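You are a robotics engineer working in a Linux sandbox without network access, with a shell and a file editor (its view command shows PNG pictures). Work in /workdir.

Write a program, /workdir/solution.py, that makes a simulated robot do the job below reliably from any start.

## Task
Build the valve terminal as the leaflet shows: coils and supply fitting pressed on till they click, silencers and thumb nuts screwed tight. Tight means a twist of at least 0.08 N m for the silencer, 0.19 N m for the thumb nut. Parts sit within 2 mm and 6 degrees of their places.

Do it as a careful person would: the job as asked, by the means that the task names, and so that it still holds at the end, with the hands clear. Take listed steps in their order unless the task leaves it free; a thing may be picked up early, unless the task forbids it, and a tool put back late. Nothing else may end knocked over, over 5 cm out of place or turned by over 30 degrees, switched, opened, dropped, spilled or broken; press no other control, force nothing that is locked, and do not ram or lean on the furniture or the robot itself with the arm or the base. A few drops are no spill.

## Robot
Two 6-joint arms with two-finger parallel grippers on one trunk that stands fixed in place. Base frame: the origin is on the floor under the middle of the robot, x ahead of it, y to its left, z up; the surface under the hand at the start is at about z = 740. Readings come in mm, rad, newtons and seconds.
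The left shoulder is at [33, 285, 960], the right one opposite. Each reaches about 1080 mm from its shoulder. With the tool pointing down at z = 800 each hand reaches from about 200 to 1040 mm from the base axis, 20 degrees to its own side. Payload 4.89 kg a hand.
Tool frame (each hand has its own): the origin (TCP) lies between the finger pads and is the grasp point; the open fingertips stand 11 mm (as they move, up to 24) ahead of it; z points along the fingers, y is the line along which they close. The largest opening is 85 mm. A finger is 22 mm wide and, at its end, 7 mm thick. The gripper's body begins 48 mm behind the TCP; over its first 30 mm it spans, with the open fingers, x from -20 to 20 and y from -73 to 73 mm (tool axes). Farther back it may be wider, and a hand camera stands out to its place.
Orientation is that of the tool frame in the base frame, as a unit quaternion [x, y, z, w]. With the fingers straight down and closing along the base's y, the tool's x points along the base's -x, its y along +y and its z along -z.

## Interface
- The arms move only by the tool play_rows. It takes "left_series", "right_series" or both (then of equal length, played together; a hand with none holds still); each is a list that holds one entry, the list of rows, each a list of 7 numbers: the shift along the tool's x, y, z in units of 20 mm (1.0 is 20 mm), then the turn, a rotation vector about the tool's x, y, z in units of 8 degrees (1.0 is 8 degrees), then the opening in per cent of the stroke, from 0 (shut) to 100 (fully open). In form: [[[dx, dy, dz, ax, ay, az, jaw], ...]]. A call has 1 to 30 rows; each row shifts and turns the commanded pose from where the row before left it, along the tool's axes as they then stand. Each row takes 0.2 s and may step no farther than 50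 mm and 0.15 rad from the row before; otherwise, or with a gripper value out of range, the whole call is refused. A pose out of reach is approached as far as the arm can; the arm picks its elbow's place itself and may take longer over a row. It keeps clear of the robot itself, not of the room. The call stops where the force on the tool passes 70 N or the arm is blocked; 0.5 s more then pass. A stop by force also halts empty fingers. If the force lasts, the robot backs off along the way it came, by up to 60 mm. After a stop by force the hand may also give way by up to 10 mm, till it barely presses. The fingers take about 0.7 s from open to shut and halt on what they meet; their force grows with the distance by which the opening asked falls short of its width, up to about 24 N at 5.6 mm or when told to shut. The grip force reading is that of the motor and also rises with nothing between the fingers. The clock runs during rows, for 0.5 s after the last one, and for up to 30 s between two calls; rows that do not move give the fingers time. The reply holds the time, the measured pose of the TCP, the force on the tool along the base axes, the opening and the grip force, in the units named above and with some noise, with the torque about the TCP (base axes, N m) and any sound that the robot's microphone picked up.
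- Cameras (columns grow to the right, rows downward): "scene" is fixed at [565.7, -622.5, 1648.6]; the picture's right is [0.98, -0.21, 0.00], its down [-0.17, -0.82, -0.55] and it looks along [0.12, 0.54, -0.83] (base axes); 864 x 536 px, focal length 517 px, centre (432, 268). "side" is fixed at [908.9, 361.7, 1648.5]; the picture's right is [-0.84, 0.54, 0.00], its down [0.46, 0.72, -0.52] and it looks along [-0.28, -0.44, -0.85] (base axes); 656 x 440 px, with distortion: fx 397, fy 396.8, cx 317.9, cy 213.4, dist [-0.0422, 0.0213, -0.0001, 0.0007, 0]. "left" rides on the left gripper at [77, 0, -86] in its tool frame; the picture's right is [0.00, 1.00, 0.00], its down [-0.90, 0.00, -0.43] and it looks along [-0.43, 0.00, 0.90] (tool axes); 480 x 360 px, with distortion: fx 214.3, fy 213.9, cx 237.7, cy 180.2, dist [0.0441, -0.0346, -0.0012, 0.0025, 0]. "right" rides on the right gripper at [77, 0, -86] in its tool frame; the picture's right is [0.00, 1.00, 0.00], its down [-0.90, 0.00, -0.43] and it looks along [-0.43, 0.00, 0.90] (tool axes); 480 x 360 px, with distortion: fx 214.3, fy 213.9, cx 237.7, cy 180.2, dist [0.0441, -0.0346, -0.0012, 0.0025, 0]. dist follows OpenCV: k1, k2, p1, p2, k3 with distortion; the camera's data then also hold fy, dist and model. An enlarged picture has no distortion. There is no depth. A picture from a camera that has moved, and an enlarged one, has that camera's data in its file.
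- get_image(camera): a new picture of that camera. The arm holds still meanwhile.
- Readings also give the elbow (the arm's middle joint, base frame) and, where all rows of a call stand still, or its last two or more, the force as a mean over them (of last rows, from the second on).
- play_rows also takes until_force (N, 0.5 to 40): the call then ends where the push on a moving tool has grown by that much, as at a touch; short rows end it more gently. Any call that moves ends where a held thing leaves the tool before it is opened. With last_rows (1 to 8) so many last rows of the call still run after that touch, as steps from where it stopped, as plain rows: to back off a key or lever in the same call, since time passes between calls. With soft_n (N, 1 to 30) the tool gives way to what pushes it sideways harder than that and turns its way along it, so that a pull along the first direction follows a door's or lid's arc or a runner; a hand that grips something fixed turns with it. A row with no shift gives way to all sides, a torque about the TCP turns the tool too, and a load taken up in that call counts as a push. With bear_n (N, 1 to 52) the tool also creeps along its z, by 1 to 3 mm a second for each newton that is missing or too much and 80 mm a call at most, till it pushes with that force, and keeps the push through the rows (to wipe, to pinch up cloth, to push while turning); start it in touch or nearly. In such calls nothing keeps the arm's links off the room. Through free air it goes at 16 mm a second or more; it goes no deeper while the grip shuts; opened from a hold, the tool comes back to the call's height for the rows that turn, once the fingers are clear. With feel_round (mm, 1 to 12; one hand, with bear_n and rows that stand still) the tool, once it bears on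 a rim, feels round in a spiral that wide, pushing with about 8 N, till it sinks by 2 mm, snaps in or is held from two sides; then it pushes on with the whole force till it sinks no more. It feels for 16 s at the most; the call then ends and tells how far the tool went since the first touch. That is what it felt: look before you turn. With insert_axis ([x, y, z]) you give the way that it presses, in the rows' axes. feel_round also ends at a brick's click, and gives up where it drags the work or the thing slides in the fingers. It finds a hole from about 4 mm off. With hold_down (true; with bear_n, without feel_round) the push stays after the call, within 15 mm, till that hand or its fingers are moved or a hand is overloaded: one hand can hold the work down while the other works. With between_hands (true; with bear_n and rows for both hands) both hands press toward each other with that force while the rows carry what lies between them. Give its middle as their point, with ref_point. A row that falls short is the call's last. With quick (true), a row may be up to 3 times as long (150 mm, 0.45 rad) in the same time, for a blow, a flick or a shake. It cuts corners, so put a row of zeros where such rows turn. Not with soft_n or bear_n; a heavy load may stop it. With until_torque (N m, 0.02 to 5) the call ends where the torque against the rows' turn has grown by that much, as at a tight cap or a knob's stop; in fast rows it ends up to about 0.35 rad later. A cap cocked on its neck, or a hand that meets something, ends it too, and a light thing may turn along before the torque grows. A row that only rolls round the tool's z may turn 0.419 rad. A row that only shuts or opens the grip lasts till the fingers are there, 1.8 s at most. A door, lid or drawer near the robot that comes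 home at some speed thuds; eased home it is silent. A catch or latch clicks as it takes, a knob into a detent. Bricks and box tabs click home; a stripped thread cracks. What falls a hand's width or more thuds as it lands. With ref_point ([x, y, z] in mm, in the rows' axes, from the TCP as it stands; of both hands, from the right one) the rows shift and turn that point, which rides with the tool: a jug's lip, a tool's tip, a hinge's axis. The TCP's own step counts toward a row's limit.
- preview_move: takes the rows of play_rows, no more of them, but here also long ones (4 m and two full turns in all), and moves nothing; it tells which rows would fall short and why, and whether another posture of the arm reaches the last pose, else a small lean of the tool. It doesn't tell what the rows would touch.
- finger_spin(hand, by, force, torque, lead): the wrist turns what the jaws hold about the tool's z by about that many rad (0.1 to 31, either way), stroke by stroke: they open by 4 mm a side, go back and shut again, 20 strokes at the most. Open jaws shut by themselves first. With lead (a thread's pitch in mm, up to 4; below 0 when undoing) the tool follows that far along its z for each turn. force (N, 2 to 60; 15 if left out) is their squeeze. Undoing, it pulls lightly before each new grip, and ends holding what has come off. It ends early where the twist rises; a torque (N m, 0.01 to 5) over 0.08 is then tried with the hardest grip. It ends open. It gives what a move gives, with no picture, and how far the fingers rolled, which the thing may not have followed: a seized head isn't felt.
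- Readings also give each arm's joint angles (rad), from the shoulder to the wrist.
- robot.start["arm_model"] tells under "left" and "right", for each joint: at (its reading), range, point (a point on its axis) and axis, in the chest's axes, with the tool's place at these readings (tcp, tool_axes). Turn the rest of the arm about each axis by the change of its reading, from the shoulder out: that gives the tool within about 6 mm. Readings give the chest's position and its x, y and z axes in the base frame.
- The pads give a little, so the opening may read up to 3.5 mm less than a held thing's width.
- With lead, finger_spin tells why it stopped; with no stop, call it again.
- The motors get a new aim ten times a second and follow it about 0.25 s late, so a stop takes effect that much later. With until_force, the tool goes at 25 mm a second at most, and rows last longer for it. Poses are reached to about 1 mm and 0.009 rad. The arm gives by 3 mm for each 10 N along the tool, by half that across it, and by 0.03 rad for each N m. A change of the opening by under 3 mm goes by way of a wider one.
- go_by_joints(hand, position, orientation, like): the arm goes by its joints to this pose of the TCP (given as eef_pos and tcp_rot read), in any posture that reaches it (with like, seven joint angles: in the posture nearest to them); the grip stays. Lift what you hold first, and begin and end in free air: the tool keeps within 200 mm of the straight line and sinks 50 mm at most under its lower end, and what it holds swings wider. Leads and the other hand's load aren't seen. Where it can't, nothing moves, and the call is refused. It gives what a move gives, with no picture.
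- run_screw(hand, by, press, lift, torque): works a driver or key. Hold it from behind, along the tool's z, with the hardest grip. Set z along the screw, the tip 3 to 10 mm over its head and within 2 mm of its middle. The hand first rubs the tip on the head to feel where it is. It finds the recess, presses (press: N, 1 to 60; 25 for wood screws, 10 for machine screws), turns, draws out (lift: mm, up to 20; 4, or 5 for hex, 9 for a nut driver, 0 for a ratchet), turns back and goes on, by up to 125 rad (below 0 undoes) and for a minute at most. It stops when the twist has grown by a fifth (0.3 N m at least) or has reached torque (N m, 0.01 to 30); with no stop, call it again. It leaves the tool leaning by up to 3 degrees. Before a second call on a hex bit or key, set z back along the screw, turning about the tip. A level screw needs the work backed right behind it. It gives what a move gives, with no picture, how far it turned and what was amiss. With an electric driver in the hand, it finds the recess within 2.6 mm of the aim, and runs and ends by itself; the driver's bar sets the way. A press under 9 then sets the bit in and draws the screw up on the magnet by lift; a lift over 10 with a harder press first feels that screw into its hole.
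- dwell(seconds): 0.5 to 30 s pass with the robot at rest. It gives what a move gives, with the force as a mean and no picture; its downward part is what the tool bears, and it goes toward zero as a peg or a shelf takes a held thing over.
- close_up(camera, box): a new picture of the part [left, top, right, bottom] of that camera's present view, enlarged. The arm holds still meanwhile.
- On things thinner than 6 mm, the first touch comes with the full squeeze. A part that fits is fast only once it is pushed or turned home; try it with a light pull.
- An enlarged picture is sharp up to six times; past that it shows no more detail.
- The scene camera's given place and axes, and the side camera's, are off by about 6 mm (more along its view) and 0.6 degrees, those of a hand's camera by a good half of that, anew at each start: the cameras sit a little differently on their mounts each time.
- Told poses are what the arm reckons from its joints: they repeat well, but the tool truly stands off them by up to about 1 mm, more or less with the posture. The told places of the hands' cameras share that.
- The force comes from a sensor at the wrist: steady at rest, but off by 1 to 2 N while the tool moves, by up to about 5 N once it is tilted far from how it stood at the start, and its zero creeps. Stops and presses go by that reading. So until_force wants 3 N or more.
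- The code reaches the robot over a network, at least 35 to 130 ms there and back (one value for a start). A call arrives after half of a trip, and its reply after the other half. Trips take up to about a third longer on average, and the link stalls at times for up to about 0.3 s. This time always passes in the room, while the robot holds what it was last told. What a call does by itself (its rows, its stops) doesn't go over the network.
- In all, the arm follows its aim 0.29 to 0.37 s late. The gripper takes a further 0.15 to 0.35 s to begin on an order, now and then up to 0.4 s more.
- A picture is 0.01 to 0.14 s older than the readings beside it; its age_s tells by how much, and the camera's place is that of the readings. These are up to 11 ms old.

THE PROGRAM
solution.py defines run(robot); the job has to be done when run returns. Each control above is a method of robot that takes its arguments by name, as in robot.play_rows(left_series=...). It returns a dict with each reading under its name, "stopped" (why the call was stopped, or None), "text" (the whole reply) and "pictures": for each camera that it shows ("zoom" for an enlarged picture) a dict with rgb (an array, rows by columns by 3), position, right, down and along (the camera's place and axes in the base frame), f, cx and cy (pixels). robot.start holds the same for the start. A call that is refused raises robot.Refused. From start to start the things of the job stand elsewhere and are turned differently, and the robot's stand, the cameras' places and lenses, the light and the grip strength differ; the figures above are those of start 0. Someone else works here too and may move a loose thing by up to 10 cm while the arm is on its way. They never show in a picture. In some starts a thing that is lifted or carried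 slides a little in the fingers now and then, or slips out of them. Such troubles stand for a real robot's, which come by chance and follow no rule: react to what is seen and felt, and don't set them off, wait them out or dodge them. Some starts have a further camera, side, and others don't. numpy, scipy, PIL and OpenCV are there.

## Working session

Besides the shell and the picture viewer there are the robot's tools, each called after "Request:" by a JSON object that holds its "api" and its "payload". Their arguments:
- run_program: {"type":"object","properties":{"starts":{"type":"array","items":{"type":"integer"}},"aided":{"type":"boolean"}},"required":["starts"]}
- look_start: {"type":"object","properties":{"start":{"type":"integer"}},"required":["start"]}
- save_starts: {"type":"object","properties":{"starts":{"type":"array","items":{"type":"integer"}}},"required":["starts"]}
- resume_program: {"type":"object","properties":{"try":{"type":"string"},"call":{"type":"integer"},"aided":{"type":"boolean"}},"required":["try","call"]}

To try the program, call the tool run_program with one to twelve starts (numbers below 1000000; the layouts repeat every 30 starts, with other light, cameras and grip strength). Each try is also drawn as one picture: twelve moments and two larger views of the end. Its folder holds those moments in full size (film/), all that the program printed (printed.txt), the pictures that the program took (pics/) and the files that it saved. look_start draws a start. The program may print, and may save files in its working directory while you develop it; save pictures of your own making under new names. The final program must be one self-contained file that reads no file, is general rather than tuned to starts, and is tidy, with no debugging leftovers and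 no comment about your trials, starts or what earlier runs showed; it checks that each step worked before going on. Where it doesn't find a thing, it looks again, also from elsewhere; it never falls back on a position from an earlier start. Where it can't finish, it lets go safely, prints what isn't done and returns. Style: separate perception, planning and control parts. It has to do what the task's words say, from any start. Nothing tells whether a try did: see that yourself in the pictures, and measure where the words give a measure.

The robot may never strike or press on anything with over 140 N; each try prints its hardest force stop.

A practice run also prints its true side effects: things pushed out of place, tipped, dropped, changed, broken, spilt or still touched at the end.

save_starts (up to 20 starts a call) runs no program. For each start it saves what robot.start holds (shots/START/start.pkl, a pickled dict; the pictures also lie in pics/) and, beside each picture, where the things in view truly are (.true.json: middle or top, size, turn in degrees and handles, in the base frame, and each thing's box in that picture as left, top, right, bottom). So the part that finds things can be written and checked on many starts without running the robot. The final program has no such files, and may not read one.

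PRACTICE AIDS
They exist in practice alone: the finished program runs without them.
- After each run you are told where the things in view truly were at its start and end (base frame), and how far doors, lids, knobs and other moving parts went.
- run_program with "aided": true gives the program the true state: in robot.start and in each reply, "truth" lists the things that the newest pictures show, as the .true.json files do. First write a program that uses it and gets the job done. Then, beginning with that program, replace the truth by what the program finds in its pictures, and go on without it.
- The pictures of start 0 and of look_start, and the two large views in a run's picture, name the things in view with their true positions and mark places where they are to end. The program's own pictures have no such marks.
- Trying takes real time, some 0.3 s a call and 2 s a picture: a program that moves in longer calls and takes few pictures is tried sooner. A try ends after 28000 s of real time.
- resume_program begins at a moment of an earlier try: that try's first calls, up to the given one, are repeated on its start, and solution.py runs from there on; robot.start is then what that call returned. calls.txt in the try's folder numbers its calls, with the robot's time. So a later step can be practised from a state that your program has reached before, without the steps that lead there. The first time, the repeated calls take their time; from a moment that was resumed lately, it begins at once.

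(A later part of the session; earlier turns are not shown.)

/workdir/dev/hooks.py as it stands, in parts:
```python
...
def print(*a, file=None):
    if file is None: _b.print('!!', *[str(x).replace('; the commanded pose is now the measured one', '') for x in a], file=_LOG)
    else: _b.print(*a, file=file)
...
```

```bash
cd /workdir; cat dev/src/4a_reach.py dev/src/4b_plan.py
```

```text
# ======================================================================
# PLANNING
# ======================================================================

Posture = namedtuple("Posture", "wrist forward sideways forearm_end stretch roll")


class Kinematics:
    """One arm with its elbow up: where its wrist is for a pose of the tool, and whether it reaches it."""

    def __init__(self, start, hand):
        model = start["arm_model"][hand]
        points, axes = np.array(model["point"]), np.array(model["axis"])
        self.base = np.array(start["chest position"]) + points[0]
        self.hand_length = (np.array(model["tcp"]) - points[5]) @ model["tool_axes"][2]
        self.wrist_length = abs((points[6] - points[5]) @ axes[5])
        self.offset = (points[5] - points[0]) @ axes[1]
        self.length = sum(norm(np.cross(points[b] - points[a], axes[1])) for a, b in ((1, 3), (3, 4)))
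        self.roll_limit = np.degrees(model["range"][6][1])

    def posture(self, tool):
        wrist = tool[:3, 3] - self.hand_length * tool[:3, 2]
        out = wrist - self.base
        bearing = np.arctan2(out[1], out[0]) - np.arcsin(np.clip(self.offset / norm(out[:2]), -1, 1))
        c, s, (x, y, z) = np.cos(bearing), np.sin(bearing), tool[:3, 2]
        sideways, forward = np.array([-s, c, 0]), unit(np.array([-z * c, -z * s, x * c + y * s]))
        end = wrist - self.wrist_length * forward - self.offset * sideways
        roll = np.degrees(np.arctan2(forward @ tool[:3, 1], -forward @ tool[:3, 0]))
        return Posture(wrist, forward, sideways, end, norm(end - self.base), roll)

    def spare(self, tool):
        """How many mm of reach are left at that pose; below zero if it can't be reached."""
        posture = self.posture(tool)
        at_trunk = norm((posture.forearm_end - self.base)[:2]) < 190 or norm(posture.forearm_end[:2]) < 350
        if at_trunk or abs(posture.roll) > self.roll_limit - 8 or abs(posture.sideways @ tool[:3, 2]) > 0.88:
            return -1.0
        return self.length - 3 - posture.stretch

    def pulled_in(self, tool):
        """The pose, moved level toward the shoulder as far as reach demands."""
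        posture = self.posture(tool)
        out = posture.forearm_end - self.base
        excess = norm(out[:2]) - np.sqrt((self.length - 2) ** 2 - out[2] ** 2)
        return shift(*(-max(0.0, excess) * unit(out[:2]))) @ tool

    def between(self, start, end, share):
        """A pose on the straight way, with the wrist rolling through the range that it has."""
        z = unit((1 - share) * start[:3, 2] + share * end[:3, 2])
        tool = make_pose((1 - share) * start[:3, 3] + share * end[:3, 3], np.c_[z, z, z])
        forward = self.posture(tool).forward
        tool[:3, :3] = np.c_[-forward, np.cross(forward, z), z]
        return tool @ turn("z", (1 - share) * self.posture(start).roll + share * self.posture(end).roll)

    def line(self, start, end, stride, degrees=7.0):
        """Poses from start to end, at most stride mm and so many degrees apart."""
        a, b = self.posture(start), self.posture(end)
        lean = angle_between(start[:3, 2], end[:3, 2])
        twist = b.roll - a.roll - wrapped(heading(b.sideways) - heading(a.sideways))
        count = int(max(norm(end[:3, 3] - start[:3, 3]) / stride, np.hypot(lean, twist) / degrees)) + 1
        return [self.between(start, end, (i + 1) / count) for i in range(count - 1)] + [end]


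class Relief:
    """How high things stand over each square mm round the manifold."""

    SIZE = np.array([850, 1400])

    def __init__(self, bench, things, ground=None):
        self.corner = bench[:2, 3] - (350, 700)
        self.maps = {0: np.full(self.SIZE, BENCH_Z, np.float32) if ground is None else ground.maps[0].copy()}
        for body, pose in things:
            for solid in body.solids:
                self.add(Body([solid]), pose)

    def add(self, body, pose):
        corners = apply(pose, body.corners)[:, :2] - self.corner
        low, high = (np.int32(np.clip(bound, 0, self.SIZE)) for bound in (corners.min(0), corners.max(0) + 1))
        points = grid(*(np.arange(a, b) + 0.5 + c for a, b, c in zip(low, high, self.corner)), [BENCH_Z])
        eye = apply(pose, body.middle) + 1e5 * UP
        rays = unit(points - eye)
        tops = eye[2] + rays[:, 2] * body.cast(apply(inverse(pose), eye), rays @ pose[:3, :3])[0]
        window = self.maps[0][low[0]:high[0], low[1]:high[1]]
        window[:] = np.maximum(window, tops.reshape(window.shape))

    def headroom(self, points, margin):
        """How far the points stay above everything within margin mm of them."""
        if margin not in self.maps:
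            kernel = disc(margin) if margin < 10 else np.ones((2 * margin + 1,) * 2)
            self.maps[margin] = cv2.dilate(self.maps[0], kernel)
        i, j = np.clip(points[:, :2] - self.corner, 0, self.SIZE - 1).astype(int).T
        return np.min(points[:, 2] - self.maps[margin][i, j])

    def clears(self, tool, opening, margin, above=-1.5):
        """Whether the fingers and the hand keep off everything."""
        return (self.headroom(apply(tool, finger_points(round(opening))), margin) > above and
                self.headroom(apply(tool, HAND.skin), max(margin, 10)) > max(above, 4))

    def free_spots(self, bench):
        """Places on this workstation's bare bench, each with how far it is to the next thing."""
        room = cv2.distanceTransform(np.uint8(self.maps[0] < BENCH_Z + 1), cv2.DIST_L2, 3)
        points = apply(bench, grid(np.arange(-185, 150, 12), np.arange(-330, 380, 12), [0]))
        return points, room[tuple(np.int32(points[:, :2] - self.corner).T)]


class World:
    """What is known to be on the bench."""

    def __init__(self, manifold, leaflet):
        self.manifold, self.leaflet, self.bench, self.parts = manifold, leaflet, bench_under(manifold), []
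        self.fixed = [Placed(MANIFOLD, manifold)]
        self.fixed += [Placed(body, self.bench) for body in (RACKS, MARKINGS, NEXT_STATION)]
        for pose in (leaflet, self.bench @ NEXT_LEAFLET):
            self.fixed += [Placed(LEAFLET, pose), Placed(LEAFLET_FOOT, pose @ inverse(LEAFLET_LEAN))]
        self.ground = Relief(self.bench, self.fixed)

    def take_in(self, seen):
        """Takes a sighting for the nearest part of its kind that isn't known."""
        missing = [part for part in self.parts if part.kind is seen.kind and not part.known]
        min(missing, key=lambda part: norm(part.middle - seen.middle)).update(seen)

    def placed_parts(self, *but):
        return [part.placed for part in self.parts if part.known and part not in but]

    def things(self, *but):
        return self.fixed + self.placed_parts(*but)

    def relief(self, *but):
        return Relief(self.bench, self.placed_parts(*but), self.ground)


@lru_cache(maxsize=None)
def finger_points(opening):
    points = fingers(opening).skin
    return points[points[:, 2] > -47]


def reaches(kinematics, relief, tool, spare=0.0):
    """Whether the arm gets there with its wrist joints well clear of everything."""
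    posture = kinematics.posture(tool)
    joints = np.array([posture.wrist, posture.wrist - kinematics.wrist_length * posture.forward, posture.forearm_end])
    own_side = tool[1, 3] * np.sign(kinematics.base[1]) > -250
    return own_side and kinematics.spare(tool) > spare and relief.headroom(joints, 50) > 65


def route(kinematics, relief, start, end, opening, load):
    """Poses that lead up from start and across, with room to spare, to over end. load: points that ride along."""
    points = np.concatenate([finger_points(round(opening))[::3], load])

    def roomy(tool):
        return (apply(tool, points)[:, 2].min() > BENCH_Z + 46 and relief.headroom(apply(tool, points), 16) > 10 and
                relief.headroom(apply(tool, HAND.skin), 16) > 10 and reaches(kinematics, relief, tool, -2))

    for height in min(start[2, 3], end[2, 3]) + np.arange(0, 400, 12):
        over_start, over_end = (raised(pose, max(0, height - pose[2, 3])) for pose in (start, end))
        if all(roomy(kinematics.pulled_in(pose)) for pose in [over_start, *kinematics.line(over_start, over_end, 20)]):
            legs = [kinematics.line(start, over_start, 25), [over_start], kinematics.line(over_start, over_end, 40)]
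            return [kinematics.pulled_in(pose) for leg in legs for pose in leg]
    return None


def viewpoint(kinematics, relief, target, distance, yaw, slant, aside=14):
    """A pose of the tool from which its camera sees the target past the fingers, as near as can be to that
    yaw and that slant from the vertical; aside is the angle between the tool and the line of sight."""
    choices = itertools.product(range(-120, 121, 15), range(0, 43, 6), (0, 8))
    for more_yaw, more_slant, less_aside in sorted(choices, key=lambda c: abs(c[0]) / 3 + c[1] + 0.7 * c[2]):
        tool = pointing_down(yaw + more_yaw, slant + more_slant - aside + less_aside)
        sight = (tool @ turn("y", less_aside - aside))[:3, 2]
        tool[:3, 3] = target - distance * sight - tool[:3, :3] @ CAMERA_MOUNT[:3, 3]
        if reaches(kinematics, relief, tool, 3) and relief.clears(tool, FULL_OPENING, 16, 30):
            return tool
    return None


# pose: the part's once the fingers are shut, with the turn about its axis that the grasp is for.
# exact: the pads come down flat on the part; otherwise they turn it as they shut.
Grasp = namedtuple("Grasp", "pose tool width opening exact cost")
Transfer = namedtuple("Transfer", "arm grasp target final cost")


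def tools_for(grip, pose, rough):
    """Poses of the tool for that grip, with their costs; rough ones are off its middle or shallow."""
    axis = pose[:3, :3] @ grip.axis
    along = unit(np.cross(axis, pose[:3, 2] if tilt(pose) < 30 else UP))
    frame = make_pose(apply(pose, grip.middle), np.c_[along, axis, np.cross(along, axis)])
    offsets, bites = ((0, -6, 6), {grip.bite, min(grip.bite, 2.2)}) if rough else ((0,), (grip.bite,))
    for side, pitch, offset, bite in itertools.product((0, 180), range(-60, 61, 10), offsets, bites):
        pad_depth = 5 + 6 * (abs(np.sin(np.radians(pitch))) + np.cos(np.radians(pitch)))
        tool = frame @ shift(offset, 0, pad_depth - bite) @ pointing_down(side, pitch)
        if tilt(tool) > 118:
            cost = 0.4 * (180 - tilt(tool)) + 3 * abs(offset) + 5 * (grip.bite - bite)
            yield tool @ shift(0, 0, 11 - tip_reach(grip.width)), cost


def ways_to_shut(grip, pose, rough):
    """The part's poses once the fingers are shut, each with the mm of extra opening that it takes:
    for fingers that lean with the part, and for level ones."""
    axis = pose[:3, :3] @ grip.axis
    if abs(axis[2]) < 0.5 and (rough or grip.axis.max() == 1):
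        yield pose, 0.0
    if rough and 0.15 < abs(axis[2]) < 0.8:
        yield swing(axis, axis * (1, 1, 0), apply(pose, grip.middle)) @ pose, 8 * abs(axis[2])


def grasps(kind, pose, relief, rough):
    """All grasps of a part at that pose for which the fingers have room."""
    for variant, (rank, grip) in itertools.product(variants(kind, pose), enumerate(kind.grips)):
        for held, extra in ways_to_shut(grip, variant, rough):
            exact = not extra and grip.axis.max() == 1
            for tool, cost in tools_for(grip, held, rough):
                for crowding, (gap, margin) in enumerate(((7, 5), (5, 3), (3.5, 2), (2.5, 1))):
                    opening = min(FULL_OPENING, grip.width + extra + 2 * gap)
                    if relief.clears(tool, opening, margin) and relief.clears(tool, grip.width, margin):
                        cost += 4 * rank + 3 * crowding ** 2 + 20 * (not exact)
                        yield Grasp(held, tool, grip.width, opening, exact, cost)
                        break


def carried(grasp, target):
    """The pose of the tool when the grasped part is at the target."""
    return target @ inverse(grasp.pose) @ grasp.tool


def strain(kinematics, tool):
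    """A cost for a stretched arm and a wrist that is rolled far."""
    return 6 * ramp(kinematics.spare(tool), 50, 0) + abs(kinematics.posture(tool).roll) / 60


def reachable_grasps(part, relief, arms, rough=False):
    """(cost, arm, grasp), best first; a grasp near to where the hand is now comes a little cheaper."""
    options = []
    for grasp, arm in itertools.product(grasps(part.kind, part.pose, relief, rough), arms):
        if reaches(arm.kinematics, relief, grasp.tool) and arm.kinematics.spare(raised(grasp.tool, 25)) > 0:
            way = norm(grasp.tool[:2, 3] - arm.aim[:2, 3]) / 150 + norm(grasp.tool[:3, 0] - arm.aim[:3, 0]) * 2
            options.append((grasp.cost + strain(arm.kinematics, grasp.tool) + way, arm, grasp))
    return sorted(options, key=lambda option: option[0])


def plan_direct(part, goal, relief, arms, most_lean):
    """The best transfer that takes the part straight to its goal, or None."""
    best = None
    for cost, arm, grasp in reachable_grasps(part, relief, arms):
        lean = angle_between(grasp.tool[:3, 2], -grasp.pose[:3, 2])
        if lean > most_lean or (best and cost > best.cost):
            continue
        for target in variants(part.kind, goal):
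            tool = carried(grasp, target)
            turned_round = angle_between(grasp.pose[:3, 0], target[:3, 0]) > 120
            total = cost + strain(arm.kinematics, tool) + 0.3 * lean + 10 * turned_round
            if best and total > best.cost or not reaches(arm.kinematics, relief, raised(tool, 45)):
                continue
            for crowding, margin in enumerate((5, 3, 1)):
                if all(relief.clears(tool, grasp.width + gap, margin) for gap in (0, 3)):
                    if not best or total + 2 * crowding < best.cost:
                        best = Transfer(arm, grasp, target, True, total + 2 * crowding)
                    break
    return best


def relay_spots(part, goal, relief, arms, bench):
    """Free spots that the arm nearer to the goal reaches with ease, best first, each with a cost."""
    builder = min((arm.kinematics for arm in arms), key=lambda kinematics: norm(kinematics.base - goal[:3, 3]))
    points, room = relief.free_spots(bench)
    spare = np.array([builder.spare(shift(*point) @ raised(pointing_down(), 80)) for point in points])
    usable = (room > 24) & (spare > 0) & (points[:, 1] * np.sign(builder.base[1]) > -220)
    points, room = points[usable], room[usable]
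    costs = 40 * ramp(room, 55, 24) + (norm(points - part.middle) + norm(points - goal[:3, 3])) / 60
    spots = []
    for index in np.argsort(costs):
        if all(norm(points[index] - spot) > 35 for spot, _ in spots):
            spots.append((points[index], costs[index]))
    return spots


def leads_to(grasp, target):
    """Whether the hand stays above the bench when it puts the part down like that."""
    tool = carried(grasp, target)
    return (tilt(tool) > 118 and apply(tool, finger_points(round(grasp.width + 6)))[:, 2].min() > BENCH_Z - 1.5 and
            apply(tool, HAND.skin)[:, 2].min() > BENCH_Z + 4)


def can_be_raised(part, relief, arms):
    """Whether a hand can turn the part into a rest that is nearer to upright."""
    targets = [resting(part.kind.body, rest) for rest in part.kind.rests if tilt(rest.turn) < tilt(part.pose) - 30]
    return any(leads_to(grasp, target) and reaches(arm.kinematics, relief, raised(grasp.tool, 25), 30)
               for _, arm, grasp in reachable_grasps(part, relief, arms, rough=True) for target in targets)


def plan_relay(part, spots, relief, arms, is_handy):
    """A transfer to one of the spots: upright and handy if that can be done, else in a rest from which the next
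    transfer can raise the part, else just as it hangs. None if there is none."""
    kind, body = part.kind, part.kind.body
    options = reachable_grasps(part, relief, arms, rough=True)
    rests = sorted((rest for rest in kind.rests if not rest.height), key=lambda rest: tilt(rest.turn))
    as_it_hangs = [Rest(make_pose((0, 0, 0), grasp.pose[:3, :3])) for _, _, grasp in options[:1]]
    for number, rest in enumerate(rests + as_it_hangs):
        turns = [resting(body, rest, yaw) for yaw in range(0, 360, 30)]

        @lru_cache(maxsize=None)
        def suits(spot_number, turn_number):
            there = Part(kind, shift(*spots[spot_number][0][:2]) @ turns[turn_number])
            if relief.headroom(apply(there.pose, body.skin), 10) < -0.5:
                return False
            if number == 0:
                return bool(is_handy(there))
            return number == len(rests) or tilt(rest.turn) < 80 or can_be_raised(there, relief, arms)

        fitting = itertools.islice((option for option in options if leads_to(option[2], turns[0])), 40)
        for (cost, arm, grasp), (spot_number, (spot, _)) in sorted(
                itertools.product(fitting, enumerate(spots)), key=lambda option: option[0][0] + option[1][1][1]):
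            targets = [shift(*spot[:2]) @ pose for pose in turns]
            for turn_number in np.argsort([strain(arm.kinematics, carried(grasp, target)) for target in targets]):
                tool = carried(grasp, targets[turn_number])
                if (reaches(arm.kinematics, relief, tool, 20) and relief.clears(tool, grasp.width + 6, 5) and
                        suits(spot_number, turn_number)):
                    return Transfer(arm, grasp, targets[turn_number], False, cost)
    return None


def can_slide(part, way, things):
    """Whether the part can be shifted by the vector way without running into the things."""
    steps = [Placed(part.kind.body, shift(*share * way) @ part.pose) for share in np.linspace(0, 1, 8)]
    gaps = np.array([[gap_between(step, thing) for thing in things] for step in steps])
    return bool((gaps > np.minimum(gaps[0], 0) - 1.5).all())


def tools_on_top(part, bench):
    """Poses, best first, in which the shut fingertips rest on the part."""
    skin = apply(part.pose, part.kind.body.skin)
    top = make_pose((*part.middle[:2], skin[norm((skin - part.middle)[:, :2]) < 10, 2].max()), bench[:3, :3])
    leans, offsets = (sorted(grid(values, values), key=norm) for values in (range(-24, 25, 12), (-5, 0, 5)))
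    for (pitch, roll), offset, yaw in itertools.product(leans, offsets, (0, 90, -90)):
        pose = top @ shift(*offset) @ turn("y", pitch) @ turn("x", roll) @ pointing_down(yaw)
        yield pose @ shift(0, 0, -tip_reach(0))


def plan_drag(part, world, arms):
    """A transfer in which shut fingertips drag the part to where it can be grasped, or None."""
    relief = world.relief(part)
    for length, angle in itertools.product((30, 50, 75), (0, 90, 180, 270, 45, 135, 225, 315)):
        direction = (world.bench @ turn("z", angle))[:3, 0]
        target = shift(*length * direction) @ part.pose
        if not (can_slide(part, length * direction, world.things(part)) and
                reachable_grasps(Part(part.kind, shift(*-5 * direction) @ target), relief, arms)):
            continue
        for tool, arm in itertools.product(tools_on_top(part, world.bench), arms):
            way = (shift(*step * direction) @ tool for step in range(0, length + 1, 5))
            if all(relief.clears(pose, 0, 2) and reaches(arm.kinematics, relief, pose) for pose in way):
                return Transfer(arm, Grasp(part.pose, tool, 0, 0, False, 0), target, False, 0)
    return None


def plan_set_down(part, hold, arm, spots, relief):
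    """Where to put a part that is held but can't be built in: upright if that can be done, else as it hangs."""
    axes = make_pose((0, 0, 0), part.pose[:3, :3])
    for way_up, (spot, _), yaw in itertools.product((swing(axes[:3, 2], UP) @ axes, axes), spots,
                                                    (0, 30, -30, 60, -60, 90, -90)):
        target = resting(part.kind.body, Rest(way_up), yaw, spot)
        tool = target @ inverse(hold)
        if (reaches(arm.kinematics, relief, tool, 20) and relief.clears(raised(tool, 2), arm.opening + 8, 5) and
                relief.headroom(apply(target, part.kind.body.skin), 10) > -0.5):
            return target
    return None
```

```bash
cd /workdir; ps aux | grep tmc | head -3; cat dev/tmc.py | head -80; cat dev/hooks.py | head -150; python - <<'E'
import cv2, numpy as np
ims=[cv2.imread(f'/workdir/runs/028_start181/pics/{n}_zoom.png') for n in (302,305,307,309)]
print([i.shape for i in ims])
ims=[cv2.resize(i,(800,600)) for i in ims]
cv2.imwrite('/workdir/v/a.png',np.vstack([np.hstack(ims[:2]),np.hstack(ims[2:])]))
E
```

```text
agent    13007  0.0  0.0   4320  2668 ?        S    01:32   0:00 grep tmc
from data import *
import time
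# tmc.py seed0 seed1 : a part of the next seat lands at random; plans on till it is built in
FS=[f for f in sorted(glob.glob('/workdir/runs/02[346]_*/state*.pkl')) if 'start168' not in f]
def case(seed):
    g=np.random.default_rng(seed)
    while 1:
        f=g.choice(FS); st=pickle.load(open(f,'rb'))
        if len(st['built'])<18 and all(p[3] for p in st['parts']): break
    W,P=mkworld(st,sno(f)); seat=P.open_seats()[0]; L=[p for p in P.loose() if p.kind is seat.kind]; part=L[g.integers(len(L))]
    for p in L:
        if p is not part: p.kind=p.kind._replace(sure=p.kind.sure+1e-9); P.seats.append(Seat(p.kind,seat.place,0,0,seat.lean))
    k=part.kind; rests=[r for r in k.rests if not r.height and round(tilt(r.turn))%90==0]; R=W.relief(part); a=part.middle; b=P.goal(seat)[:3,3]
    while 1:
        pt=a+(b-a)*g.random()+g.normal(0,25,3) if g.random()<.6 else a+100*g.random()**.5*turn('z',g.random()*360)[:3,0]
        pose=resting(k.body,rests[g.integers(len(rests))],g.random()*360,pt)
        if R.headroom(apply(pose,k.body.skin),1)>-.5 and apply(inverse(W.bench),pt)[0]>-215: break
    part.pose=pose
    return W,P,seat,part
def play(W,P,seat,part):
    txt=''
    for n in range(12):
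        try: p,plan=P.choose(seat)
        except (Trouble,Lost): return txt+'NONE'
        T=plan()
        if T.final: return txt
        txt+=('' if p is part else f'({p.kind.name})')+T.arm.hand[0]+('d' if not T.grasp.width else '')+f't{tilt(T.target):.0f} '
        p.pose=T.target
        if 1<tilt(p.pose)<80: p.pose=resting(p.kind.body,p.kind.rests[0],heading(p.pose[:3,0]),p.middle)
        if T.grasp.width: P.stops.append((p,p.middle))
    return txt+'LOOP'
if __name__=='__main__':
    C=Counter()
    for seed in range(int(sys.argv[1]),int(sys.argv[2])):
        W,P,seat,part=case(seed); t=time.time(); d=f'{seed} {part.kind.name} M{W.manifold[:2,3].round()} at{apply(inverse(W.bench),part.middle)[:2].round()} t{tilt(part.pose):.0f} b{len(P.built)}'
        r=play(W,P,seat,part); C[r[-4:] if r[-4:].isupper() else len(r.split())]+=1
        if len(r.split())>3 or r[-4:].isupper(): print(d,r,f'{time.time()-t:.0f}s',flush=True)
    print(dict(C))

# ---- dev hooks ----
import builtins as _b, random
def print(*a, file=None):
    if file is None: _b.print('!!', *[str(x).replace('; the commanded pose is now the measured one', '') for x in a], file=_LOG)
    else: _b.print(*a, file=file)
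_last = {}
def _wrap(owner, name, after=None, before=None):
    real = owner[name] if isinstance(owner, dict) else getattr(owner, name)
    def f(*a, **k):
        c = before(*a, **k) if before else None
        r = real(*a, **k)
        if after: after(r, c, *a, **k)
        return r
    owner.__setitem__(name, f) if isinstance(owner, dict) else setattr(owner, name, f)
def _fit(r, c, body, pose, views, *a, **k): _last.update(fit=(body, pose, r, views))
_wrap(globals(), 'fit', _fit)
_wrap(globals(), 'verify', lambda r, c, kind, pose, *a: _last.update(refine=(pose, r)))
_wrap(Arm, 'photograph', lambda r, c, *a, **k: _last.update(view=r))
def _raw(v): return dict(rgb=v.rgb, f=v.f, centre=v.centre, tool=v.tool, opening=v.opening), (v.camera.mount, v.camera.tint, v.camera.level)
def _state(job):
    W = job.world; built = {job.planner.seats.index(s): W.parts.index(p) for s, p in job.planner.built.items()} if job.planner else {}
    return dict(M=W.manifold, L=W.leaflet, order=_last['order'], parts=[(p.kind.name, p.pose, p.score, p.known, p.fast, p.seated) for p in W.parts], built=built,
                cams=[(a.camera.mount, a.camera.tint, a.camera.level, a.jaw) for a in job.cell.arms], aims=[a.aim for a in job.cell.arms], truth=job.robot.last.get('truth'))
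def _keep(tag, v, body, pose, others=(), prior=None):
    snap(tag, v, [Placed(body, pose)], others)
    name = [k.name for k in _KINDS.values() if k.body is body]
    if name: pickle.dump((*_raw(v), name, pose, prior, _state(_last['job'])), open(f'd{_N[0]:03d}_{tag}.pkl', 'wb'))
_KINDS = {k.name: k for k in [SUPPLY_FITTING, SILENCERS, SEAL_PLATES, *VALVES.values(), COILS, CLAMP_BAR, THUMB_NUTS]}
def _s(p): return f'{p.kind.name}{p.middle.round()}t{tilt(p.pose):.0f}s{p.score:.2f}'
def _look(r, c, cell, arm, p): _keep('look', _last['view'], *p.placed, cell.world.things(p), c); log(f'look d{_N[0]}', _s(p), 'moved', sb(c, p.pose).round(1), r)
_wrap(Cell, 'look_at', _look, lambda cell, arm, p: p.pose)
def _hold(r, c, body, hold, v): _keep('hold', v, body, v.tool @ r[0], (), hold); log(f'hold d{_N[0]}', sb(hold, r[0]).round(1), r[1], fit(body, r[0], [v.from_the_hand()], (.01,) * 6, (.5,))[1])
_wrap(globals(), 'measure_hold', _hold)
def _loc(r, c, cell, arm, things, *a):
    b, p, res, vs = _last['fit']; _keep('base', vs[0], b, res[0], [o for o in cell.world.things() if not any(o.pose is t.pose for t in things)]); log(f'base d{_N[0]}', sb(p, res[0]).round(1), res[1])
_wrap(Cell, 'locate', _loc)
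_confirm = Job.confirm
def _conf(job, arm, seat):
    try: return _confirm(job, arm, seat)
    finally:
        p, r = _last['refine']; _keep('done', _last['view'], *r.placed, job.world.things(job.part), p); log(f'confirm d{_N[0]}', r.kind.name, sb(p, r.pose).round(1), r.score)
Job.confirm = _conf
_wrap(Job, 'approach', lambda t, c, job, plan: log('pick', job.part.kind.name, t.arm.hand, 'final' if t.final else f'relay to {t.target[:3, 3].round()} tilt {tilt(t.target):.0f}', 'w', t.grasp.width, t.grasp.opening, 'lean', round(180 - tilt(t.grasp.tool)), 'cost', round(t.cost), '' if t.grasp.exact else 'rough'))
_wrap(Job, 'feel_in', lambda r, c, job, arm, seat, tool, hops: log('in', seat.kind.name, r, sb(tool, arm.tool)[:3].round(1), 'calls', job.robot.n - c), lambda job, *a: job.robot.n)
def _rev(views, c, cell, point, *a):
    _N[0] += 1; pickle.dump(([_raw(v) for v in views], c[1], _state(_last['job'])), open(f'd{_N[0]:03d}_views.pkl', 'wb'))
    log(f'review d{_N[0]}', point[:2].round(), len(views), f'{_time.process_time() - c[2]:.0f}s', *[_s(p) if p.known else 'GONE ' + p.kind.name for p, (k, m) in zip(cell.world.parts, c[0]) if k != p.known or norm(m - p.middle) > 4])
_wrap(Cell, 'review', _rev, lambda cell, *a: ([(p.known, p.middle) for p in cell.world.parts], _state(_last['job']), _time.process_time()))
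_wrap(globals(), 'find_stray', lambda r, c, *a: log('stray', _s(r), f'{_time.process_time() - c:.0f}s'), lambda *a: _time.process_time())
def _fp(r, c, views, wanted, *a):
    if len(wanted) == 18: pickle.dump(([_raw(v) for v in views], _state(_last['job']), None), open('d000_views.pkl', 'wb'))
_wrap(globals(), 'find_parts', _fp)
_wrap(Cell, 'survey', lambda r, c, cell: log('survey', sum(p.known for p in cell.world.parts), *[_s(p) for p in cell.world.parts if not p.sure]))
_wrap(Cell, 'calibrate', lambda r, c, cell, arm: log('calibrated', arm.hand, r[:3, 3], sb(CAMERA_MOUNT, arm.camera.mount), _last['fit'][2][1]))
_wrap(Cell, 'read_leaflet', lambda r, c, cell: (log('order', r), _last.update(order=r)))
def _dump(job, *a):
    if not job.planner or not job.robot.n: return
    log(f'== call {job.robot.n} built {len(job.planner.built)} sim {job.robot.last["time"]:.0f}s real {_time.time() - job.robot.t0:.0f}s cpu {_time.process_time():.0f}s')
    pickle.dump(_state(job), open(f'state{job.robot.n}.pkl', 'wb'))
def _before(job, *a):
    _dump(job)
    if len(job.planner.built) >= STOP or _time.time() - job.robot.t0 > LIMIT: raise Lost('dev stop')
_wrap(Job, 'attempt', before=_before)
_wrap(Job, 'finish', before=_dump)
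_wrap(Job, '__init__', lambda r, c, job, robot: _last.update(job=job))
_run = run
RESUME, STOP, LIMIT = None, 99, 3000
def run(robot):
    try: _dev(robot)
    except Exception: log('CRASH', traceback.format_exc()); _b.print('CRASH')
def _dev(robot):
    robot = Spy(robot); robot.last = robot.start
    if not RESUME: return _run(robot)
    first = pickle.load(open(f"/workdir/shots/{int(RESUME.split('start')[1].split('/')[0]) % 30}/start.pkl", 'rb'))
    robot.start = {**first, **robot.start, 'pictures': first['pictures']}
    d = pickle.load(open('/workdir/runs/' + RESUME, 'rb')); _last['order'] = d['order']
    job = Job(robot); W = job.cell.world = World(d['M'], d['L']); steps = leaflet_steps(d['order']); job.planner = Planner(W, job.cell.arms, steps)
    W.parts = [Part(_KINDS[n], *r) for n, *r in d['parts']]; job.planner.built = {job.planner.seats[i]: W.parts[j] for i, j in d['built'].items()}
    for p in job.planner.built.values(): p.seated = True
    for a, c in zip(job.cell.arms, d['cams']): a.camera.mount, a.camera.tint, a.camera.level, a.jaw = c
    if 'experiment' in globals(): return experiment(job)
    try: job.fill_seats(steps[2][0])
    except Lost as e: print('Giving up', e)
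    job.finish()
[(358, 480, 3), (358, 480, 3), (358, 480, 3), (358, 480, 3)]
```

View /workdir/v/a.png

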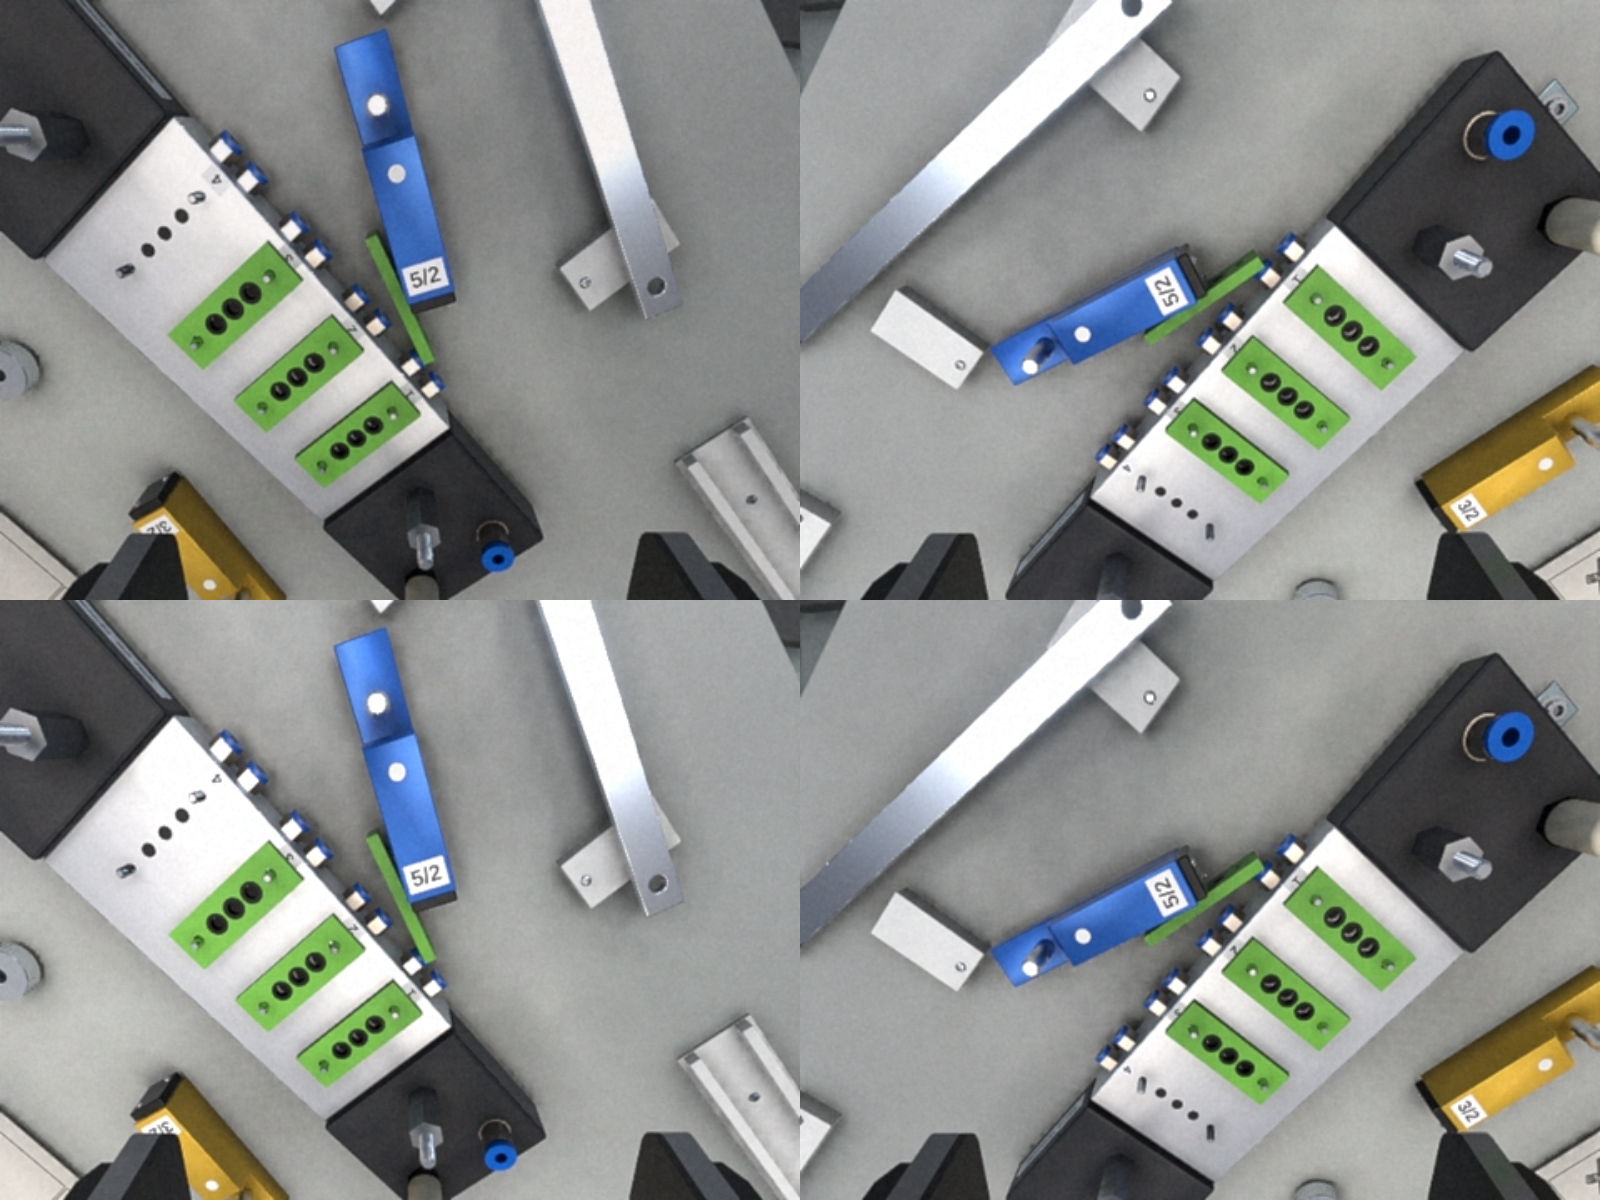

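```bash
cd /workdir/dev; cat data.py; ls -d ../runs/*start61 ../runs/*start121 ../runs/*start1 ../runs/*start31; ls ../runs/*start121/state*; grep -n "" ../runs/028_start181/calls.txt | sed -n 190,215p | cut -c1-220; cat mc1.txt
```

```text
import sys,glob,pickle,os,types
import numpy as np, cv2
sys.path.insert(0,'/workdir/dev')
def source(parts='*'):
    return ''.join(open(f).read() for f in sorted(glob.glob('/workdir/dev/src/*.py')))
_d=f'/tmp/S{os.getpid()}'; os.makedirs(_d,exist_ok=True); open(_d+'/S.py','w').write(source()); sys.path.insert(0,_d)
import S
from S import *
from truth import truth
np.set_printoptions(precision=2,suppress=True,linewidth=160)
def mkview(d,cam):
    v=View.__new__(View); v.rgb=d['rgb']; v.f=d['f']; v.centre=d['centre']; v.size=np.array(v.rgb.shape[1::-1]); v.tool=d['tool']; v.opening=d['opening']; v.camera=cam; return v
def runs():
    r={}
    for f in sorted(glob.glob('/workdir/runs/*/views.pkl')): r[int(f.split('start')[1].split('/')[0])]=os.path.dirname(f)
    return r
def load(s):
    p=runs()[s]; raw=pickle.load(open(p+'/views.pkl','rb')); cams={h:Camera() for h in('left','right')}
    V=[(h,t,mkview(d,cams[h])) for h,t,d in raw]
    if not os.path.exists(p+'/cal.pkl'):
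        cal={}
        for h in cams:
            top=[v for a,t,v in V if a==h and t=='top'][0]
            cams[h].balance(top,grid(np.arange(580,921,10),np.arange(-280,281,10),[BENCH_Z])); M=find_manifold(top)
            M2,sc=calibrate(cams[h],[v for a,t,v in V if a==h and t=='calib'],M,[v for a,t,v in V if a==h and t=='pads'][0])
            cal[h]=(M2,cams[h].mount,cams[h].tint,cams[h].level)
        pickle.dump(cal,open(p+'/cal.pkl','wb'))
    cal=pickle.load(open(p+'/cal.pkl','rb'))
    for h in cams: _,cams[h].mount,cams[h].tint,cams[h].level=cal[h]
    return V,{h:cal[h][0] for h in cal}
def ortho(views,Ms,z,xr,yr,res=1.0):
    xs=np.arange(xr[1],xr[0],-res); ys=np.arange(yr[1],yr[0],-res)
    P=grid(xs,ys,[z]); best=np.full(len(P),1e9); out=np.zeros((len(P),3),np.float32)
    for h,v in views:
        W=apply(Ms[h],P); px=v.project(W); ok=((px>1)&(px<v.size-2)).all(1)
        c=cv2.remap(np.float32(v.rgb)/v.grey,np.float32(px).reshape(len(xs),len(ys),2),None,cv2.INTER_CUBIC).reshape(-1,3)
        d=norm(W-v.eye); k=ok&(d<best); out[k]=c[k]; best[k]=d[k]
    return out.reshape(len(xs),len(ys),3)
def u8(im): return np.ascontiguousarray(np.uint8(np.clip(im*150,0,255))[:,:,::-1])
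KINDS={k.name:k for k in [SUPPLY_FITTING,SILENCERS,SEAL_PLATES,*VALVES.values(),COILS,CLAMP_BAR,THUMB_NUTS]}
def hits(v,body,pose,others=(),size=320,reach=.8):
    o=visible_outline(v,body,pose,others)
    px=v.project(apply(pose,body.corners)); c=(px.min(0)+px.max(0))/2; z=size/(np.ptp(px,axis=0).max()*1.2+6)
    A=np.c_[z*np.eye(2),size/2-z*c]; im=cv2.warpAffine(np.ascontiguousarray(v.rgb[:,:,::-1]),A,(size,size),flags=cv2.INTER_CUBIC)
    if len(o.points)>2:
        m=match_edges(v,o,pose,reach); h=m.strength*ramp(np.abs(misfit(v,m,pose))/(0.8+0.25*m.scale),2,1)
        for q,k in zip(v.project(apply(pose,o.points))*z+A[:,2],h): cv2.circle(im,tuple(np.int32(q*16)),18,(255*(1-k),255*k,255*(1-k)),-1,cv2.LINE_AA,4)
    return im
def sheet(ims,cols,f='/workdir/v/a.png'):
    ims=list(ims)
    while len(ims)%cols: ims.append(0*ims[0])
    cv2.imwrite(f,np.vstack([np.hstack(ims[i:i+cols]) for i in range(0,len(ims),cols)]))
def mkworld(d,s):
    W=World(d['M'],d['L']); W.parts=[Part(KINDS[n],*r) for n,*r in d['parts']]
    st=pickle.load(open(f'/workdir/shots/{s%30}/start.pkl','rb')); rob=types.SimpleNamespace(start=st); arms=[Arm(rob,'right'),Arm(rob,'left')]
    for a,aim in zip(arms,d.get('aims',())): a.aim=aim
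    P=Planner(W,arms,leaflet_steps(d['order'])); P.built={P.seats[i]:W.parts[j] for i,j in d['built'].items()}
    return W,P
def mkviews(raw):
    cams={}
    return [mkview(d,cams.setdefault(c[2],Camera(*c))) for d,c in raw]
def ps(p): return f'{p.kind.name}{p.middle.round()}t{tilt(p.pose):.0f}s{p.score:.2f}' if p else None
def sno(f): return int(f.split('start')[1].split('/')[0])
import json
def picview(f,cam,opening=85.):
    j=json.load(open(f.replace('.png','.json'))); R=np.c_[j['right'],j['down'],j['along']]; u,_,vt=np.linalg.svd(R)
    return View(dict(rgb=cv2.imread(f)[:,:,::-1].copy(),**j),make_pose(j['position'],u@vt)@inverse(CAMERA_MOUNT),opening,cam)
def crops(V,p,n=2,r=45):
    p=np.array(p,float); ims=[]
    for v in sorted((v for v in V if v.shows(p[None])[0]),key=lambda v:norm(v.eye-p))[:n]:
        c=v.project(p); z=160/(r*v.f/norm(v.eye-p)); ims.append(cv2.warpAffine(np.ascontiguousarray(v.rgb[:,:,::-1]),np.c_[z*np.eye(2),160-z*c],(320,320),flags=cv2.INTER_CUBIC))
    return ims
def surv(r,d=0):
    raw,st,st2=pickle.load(open(f'/workdir/runs/{r}/d{d:03d}_views.pkl','rb')); return mkviews(raw),*mkworld(st2 or st,sno(r))
def near(V,p,n=3):
    p=np.array(p,float); vs=sorted((v for v in V if v.shows(p[None])[0]),key=lambda v:norm(v.eye-p)); return [v for v in vs if v.camera is vs[0].camera][:n]
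../runs/010_start1
../runs/012_start1
../runs/013_start1
../runs/014_start1
../runs/022_start61
../runs/026_start121
../runs/026_start121/state106.pkl
../runs/026_start121/state132.pkl
../runs/026_start121/state152.pkl
../runs/026_start121/state169.pkl
../runs/026_start121/state190.pkl
../runs/026_start121/state213.pkl
../runs/026_start121/state234.pkl
../runs/026_start121/state255.pkl
../runs/026_start121/state272.pkl
../runs/026_start121/state294.pkl
../runs/026_start121/state312.pkl
../runs/026_start121/state334.pkl
../runs/026_start121/state352.pkl
../runs/026_start121/state373.pkl
../runs/026_start121/state391.pkl
../runs/026_start121/state408.pkl
../runs/026_start121/state447.pkl
../runs/026_start121/state483.pkl
../runs/026_start121/state57.pkl
../runs/026_start121/state78.pkl
190:190 545.4 s close_up
191:191 547.6 s play_rows
192:192 550.0 s play_rows
193:193 551.4 s play_rows
194:194 552.5 s play_rows
195:195 555.4 s play_rows
196:196 556.7 s play_rows
197:197 558.9 s play_rows
198:198 561.7 s play_rows
199:199 563.2 s play_rows
200:200 563.3 s close_up
201:201 563.6 s close_up
202:202 565.1 s play_rows
203:203 566.3 s play_rows
204:204 567.4 s play_rows
205:205 570.6 s play_rows
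206:206 571.9 s play_rows
207:207 573.6 s play_rows
208:208 573.7 s close_up
209:209 574.0 s close_up
210:210 581.0 s play_rows
211:211 585.0 s play_rows
212:212 585.0 s close_up
213:213 589.5 s play_rows
214:214 589.5 s close_up
215:215 599.7 s play_rowsls: cannot access '../runs/*start31': No such file or directory
```

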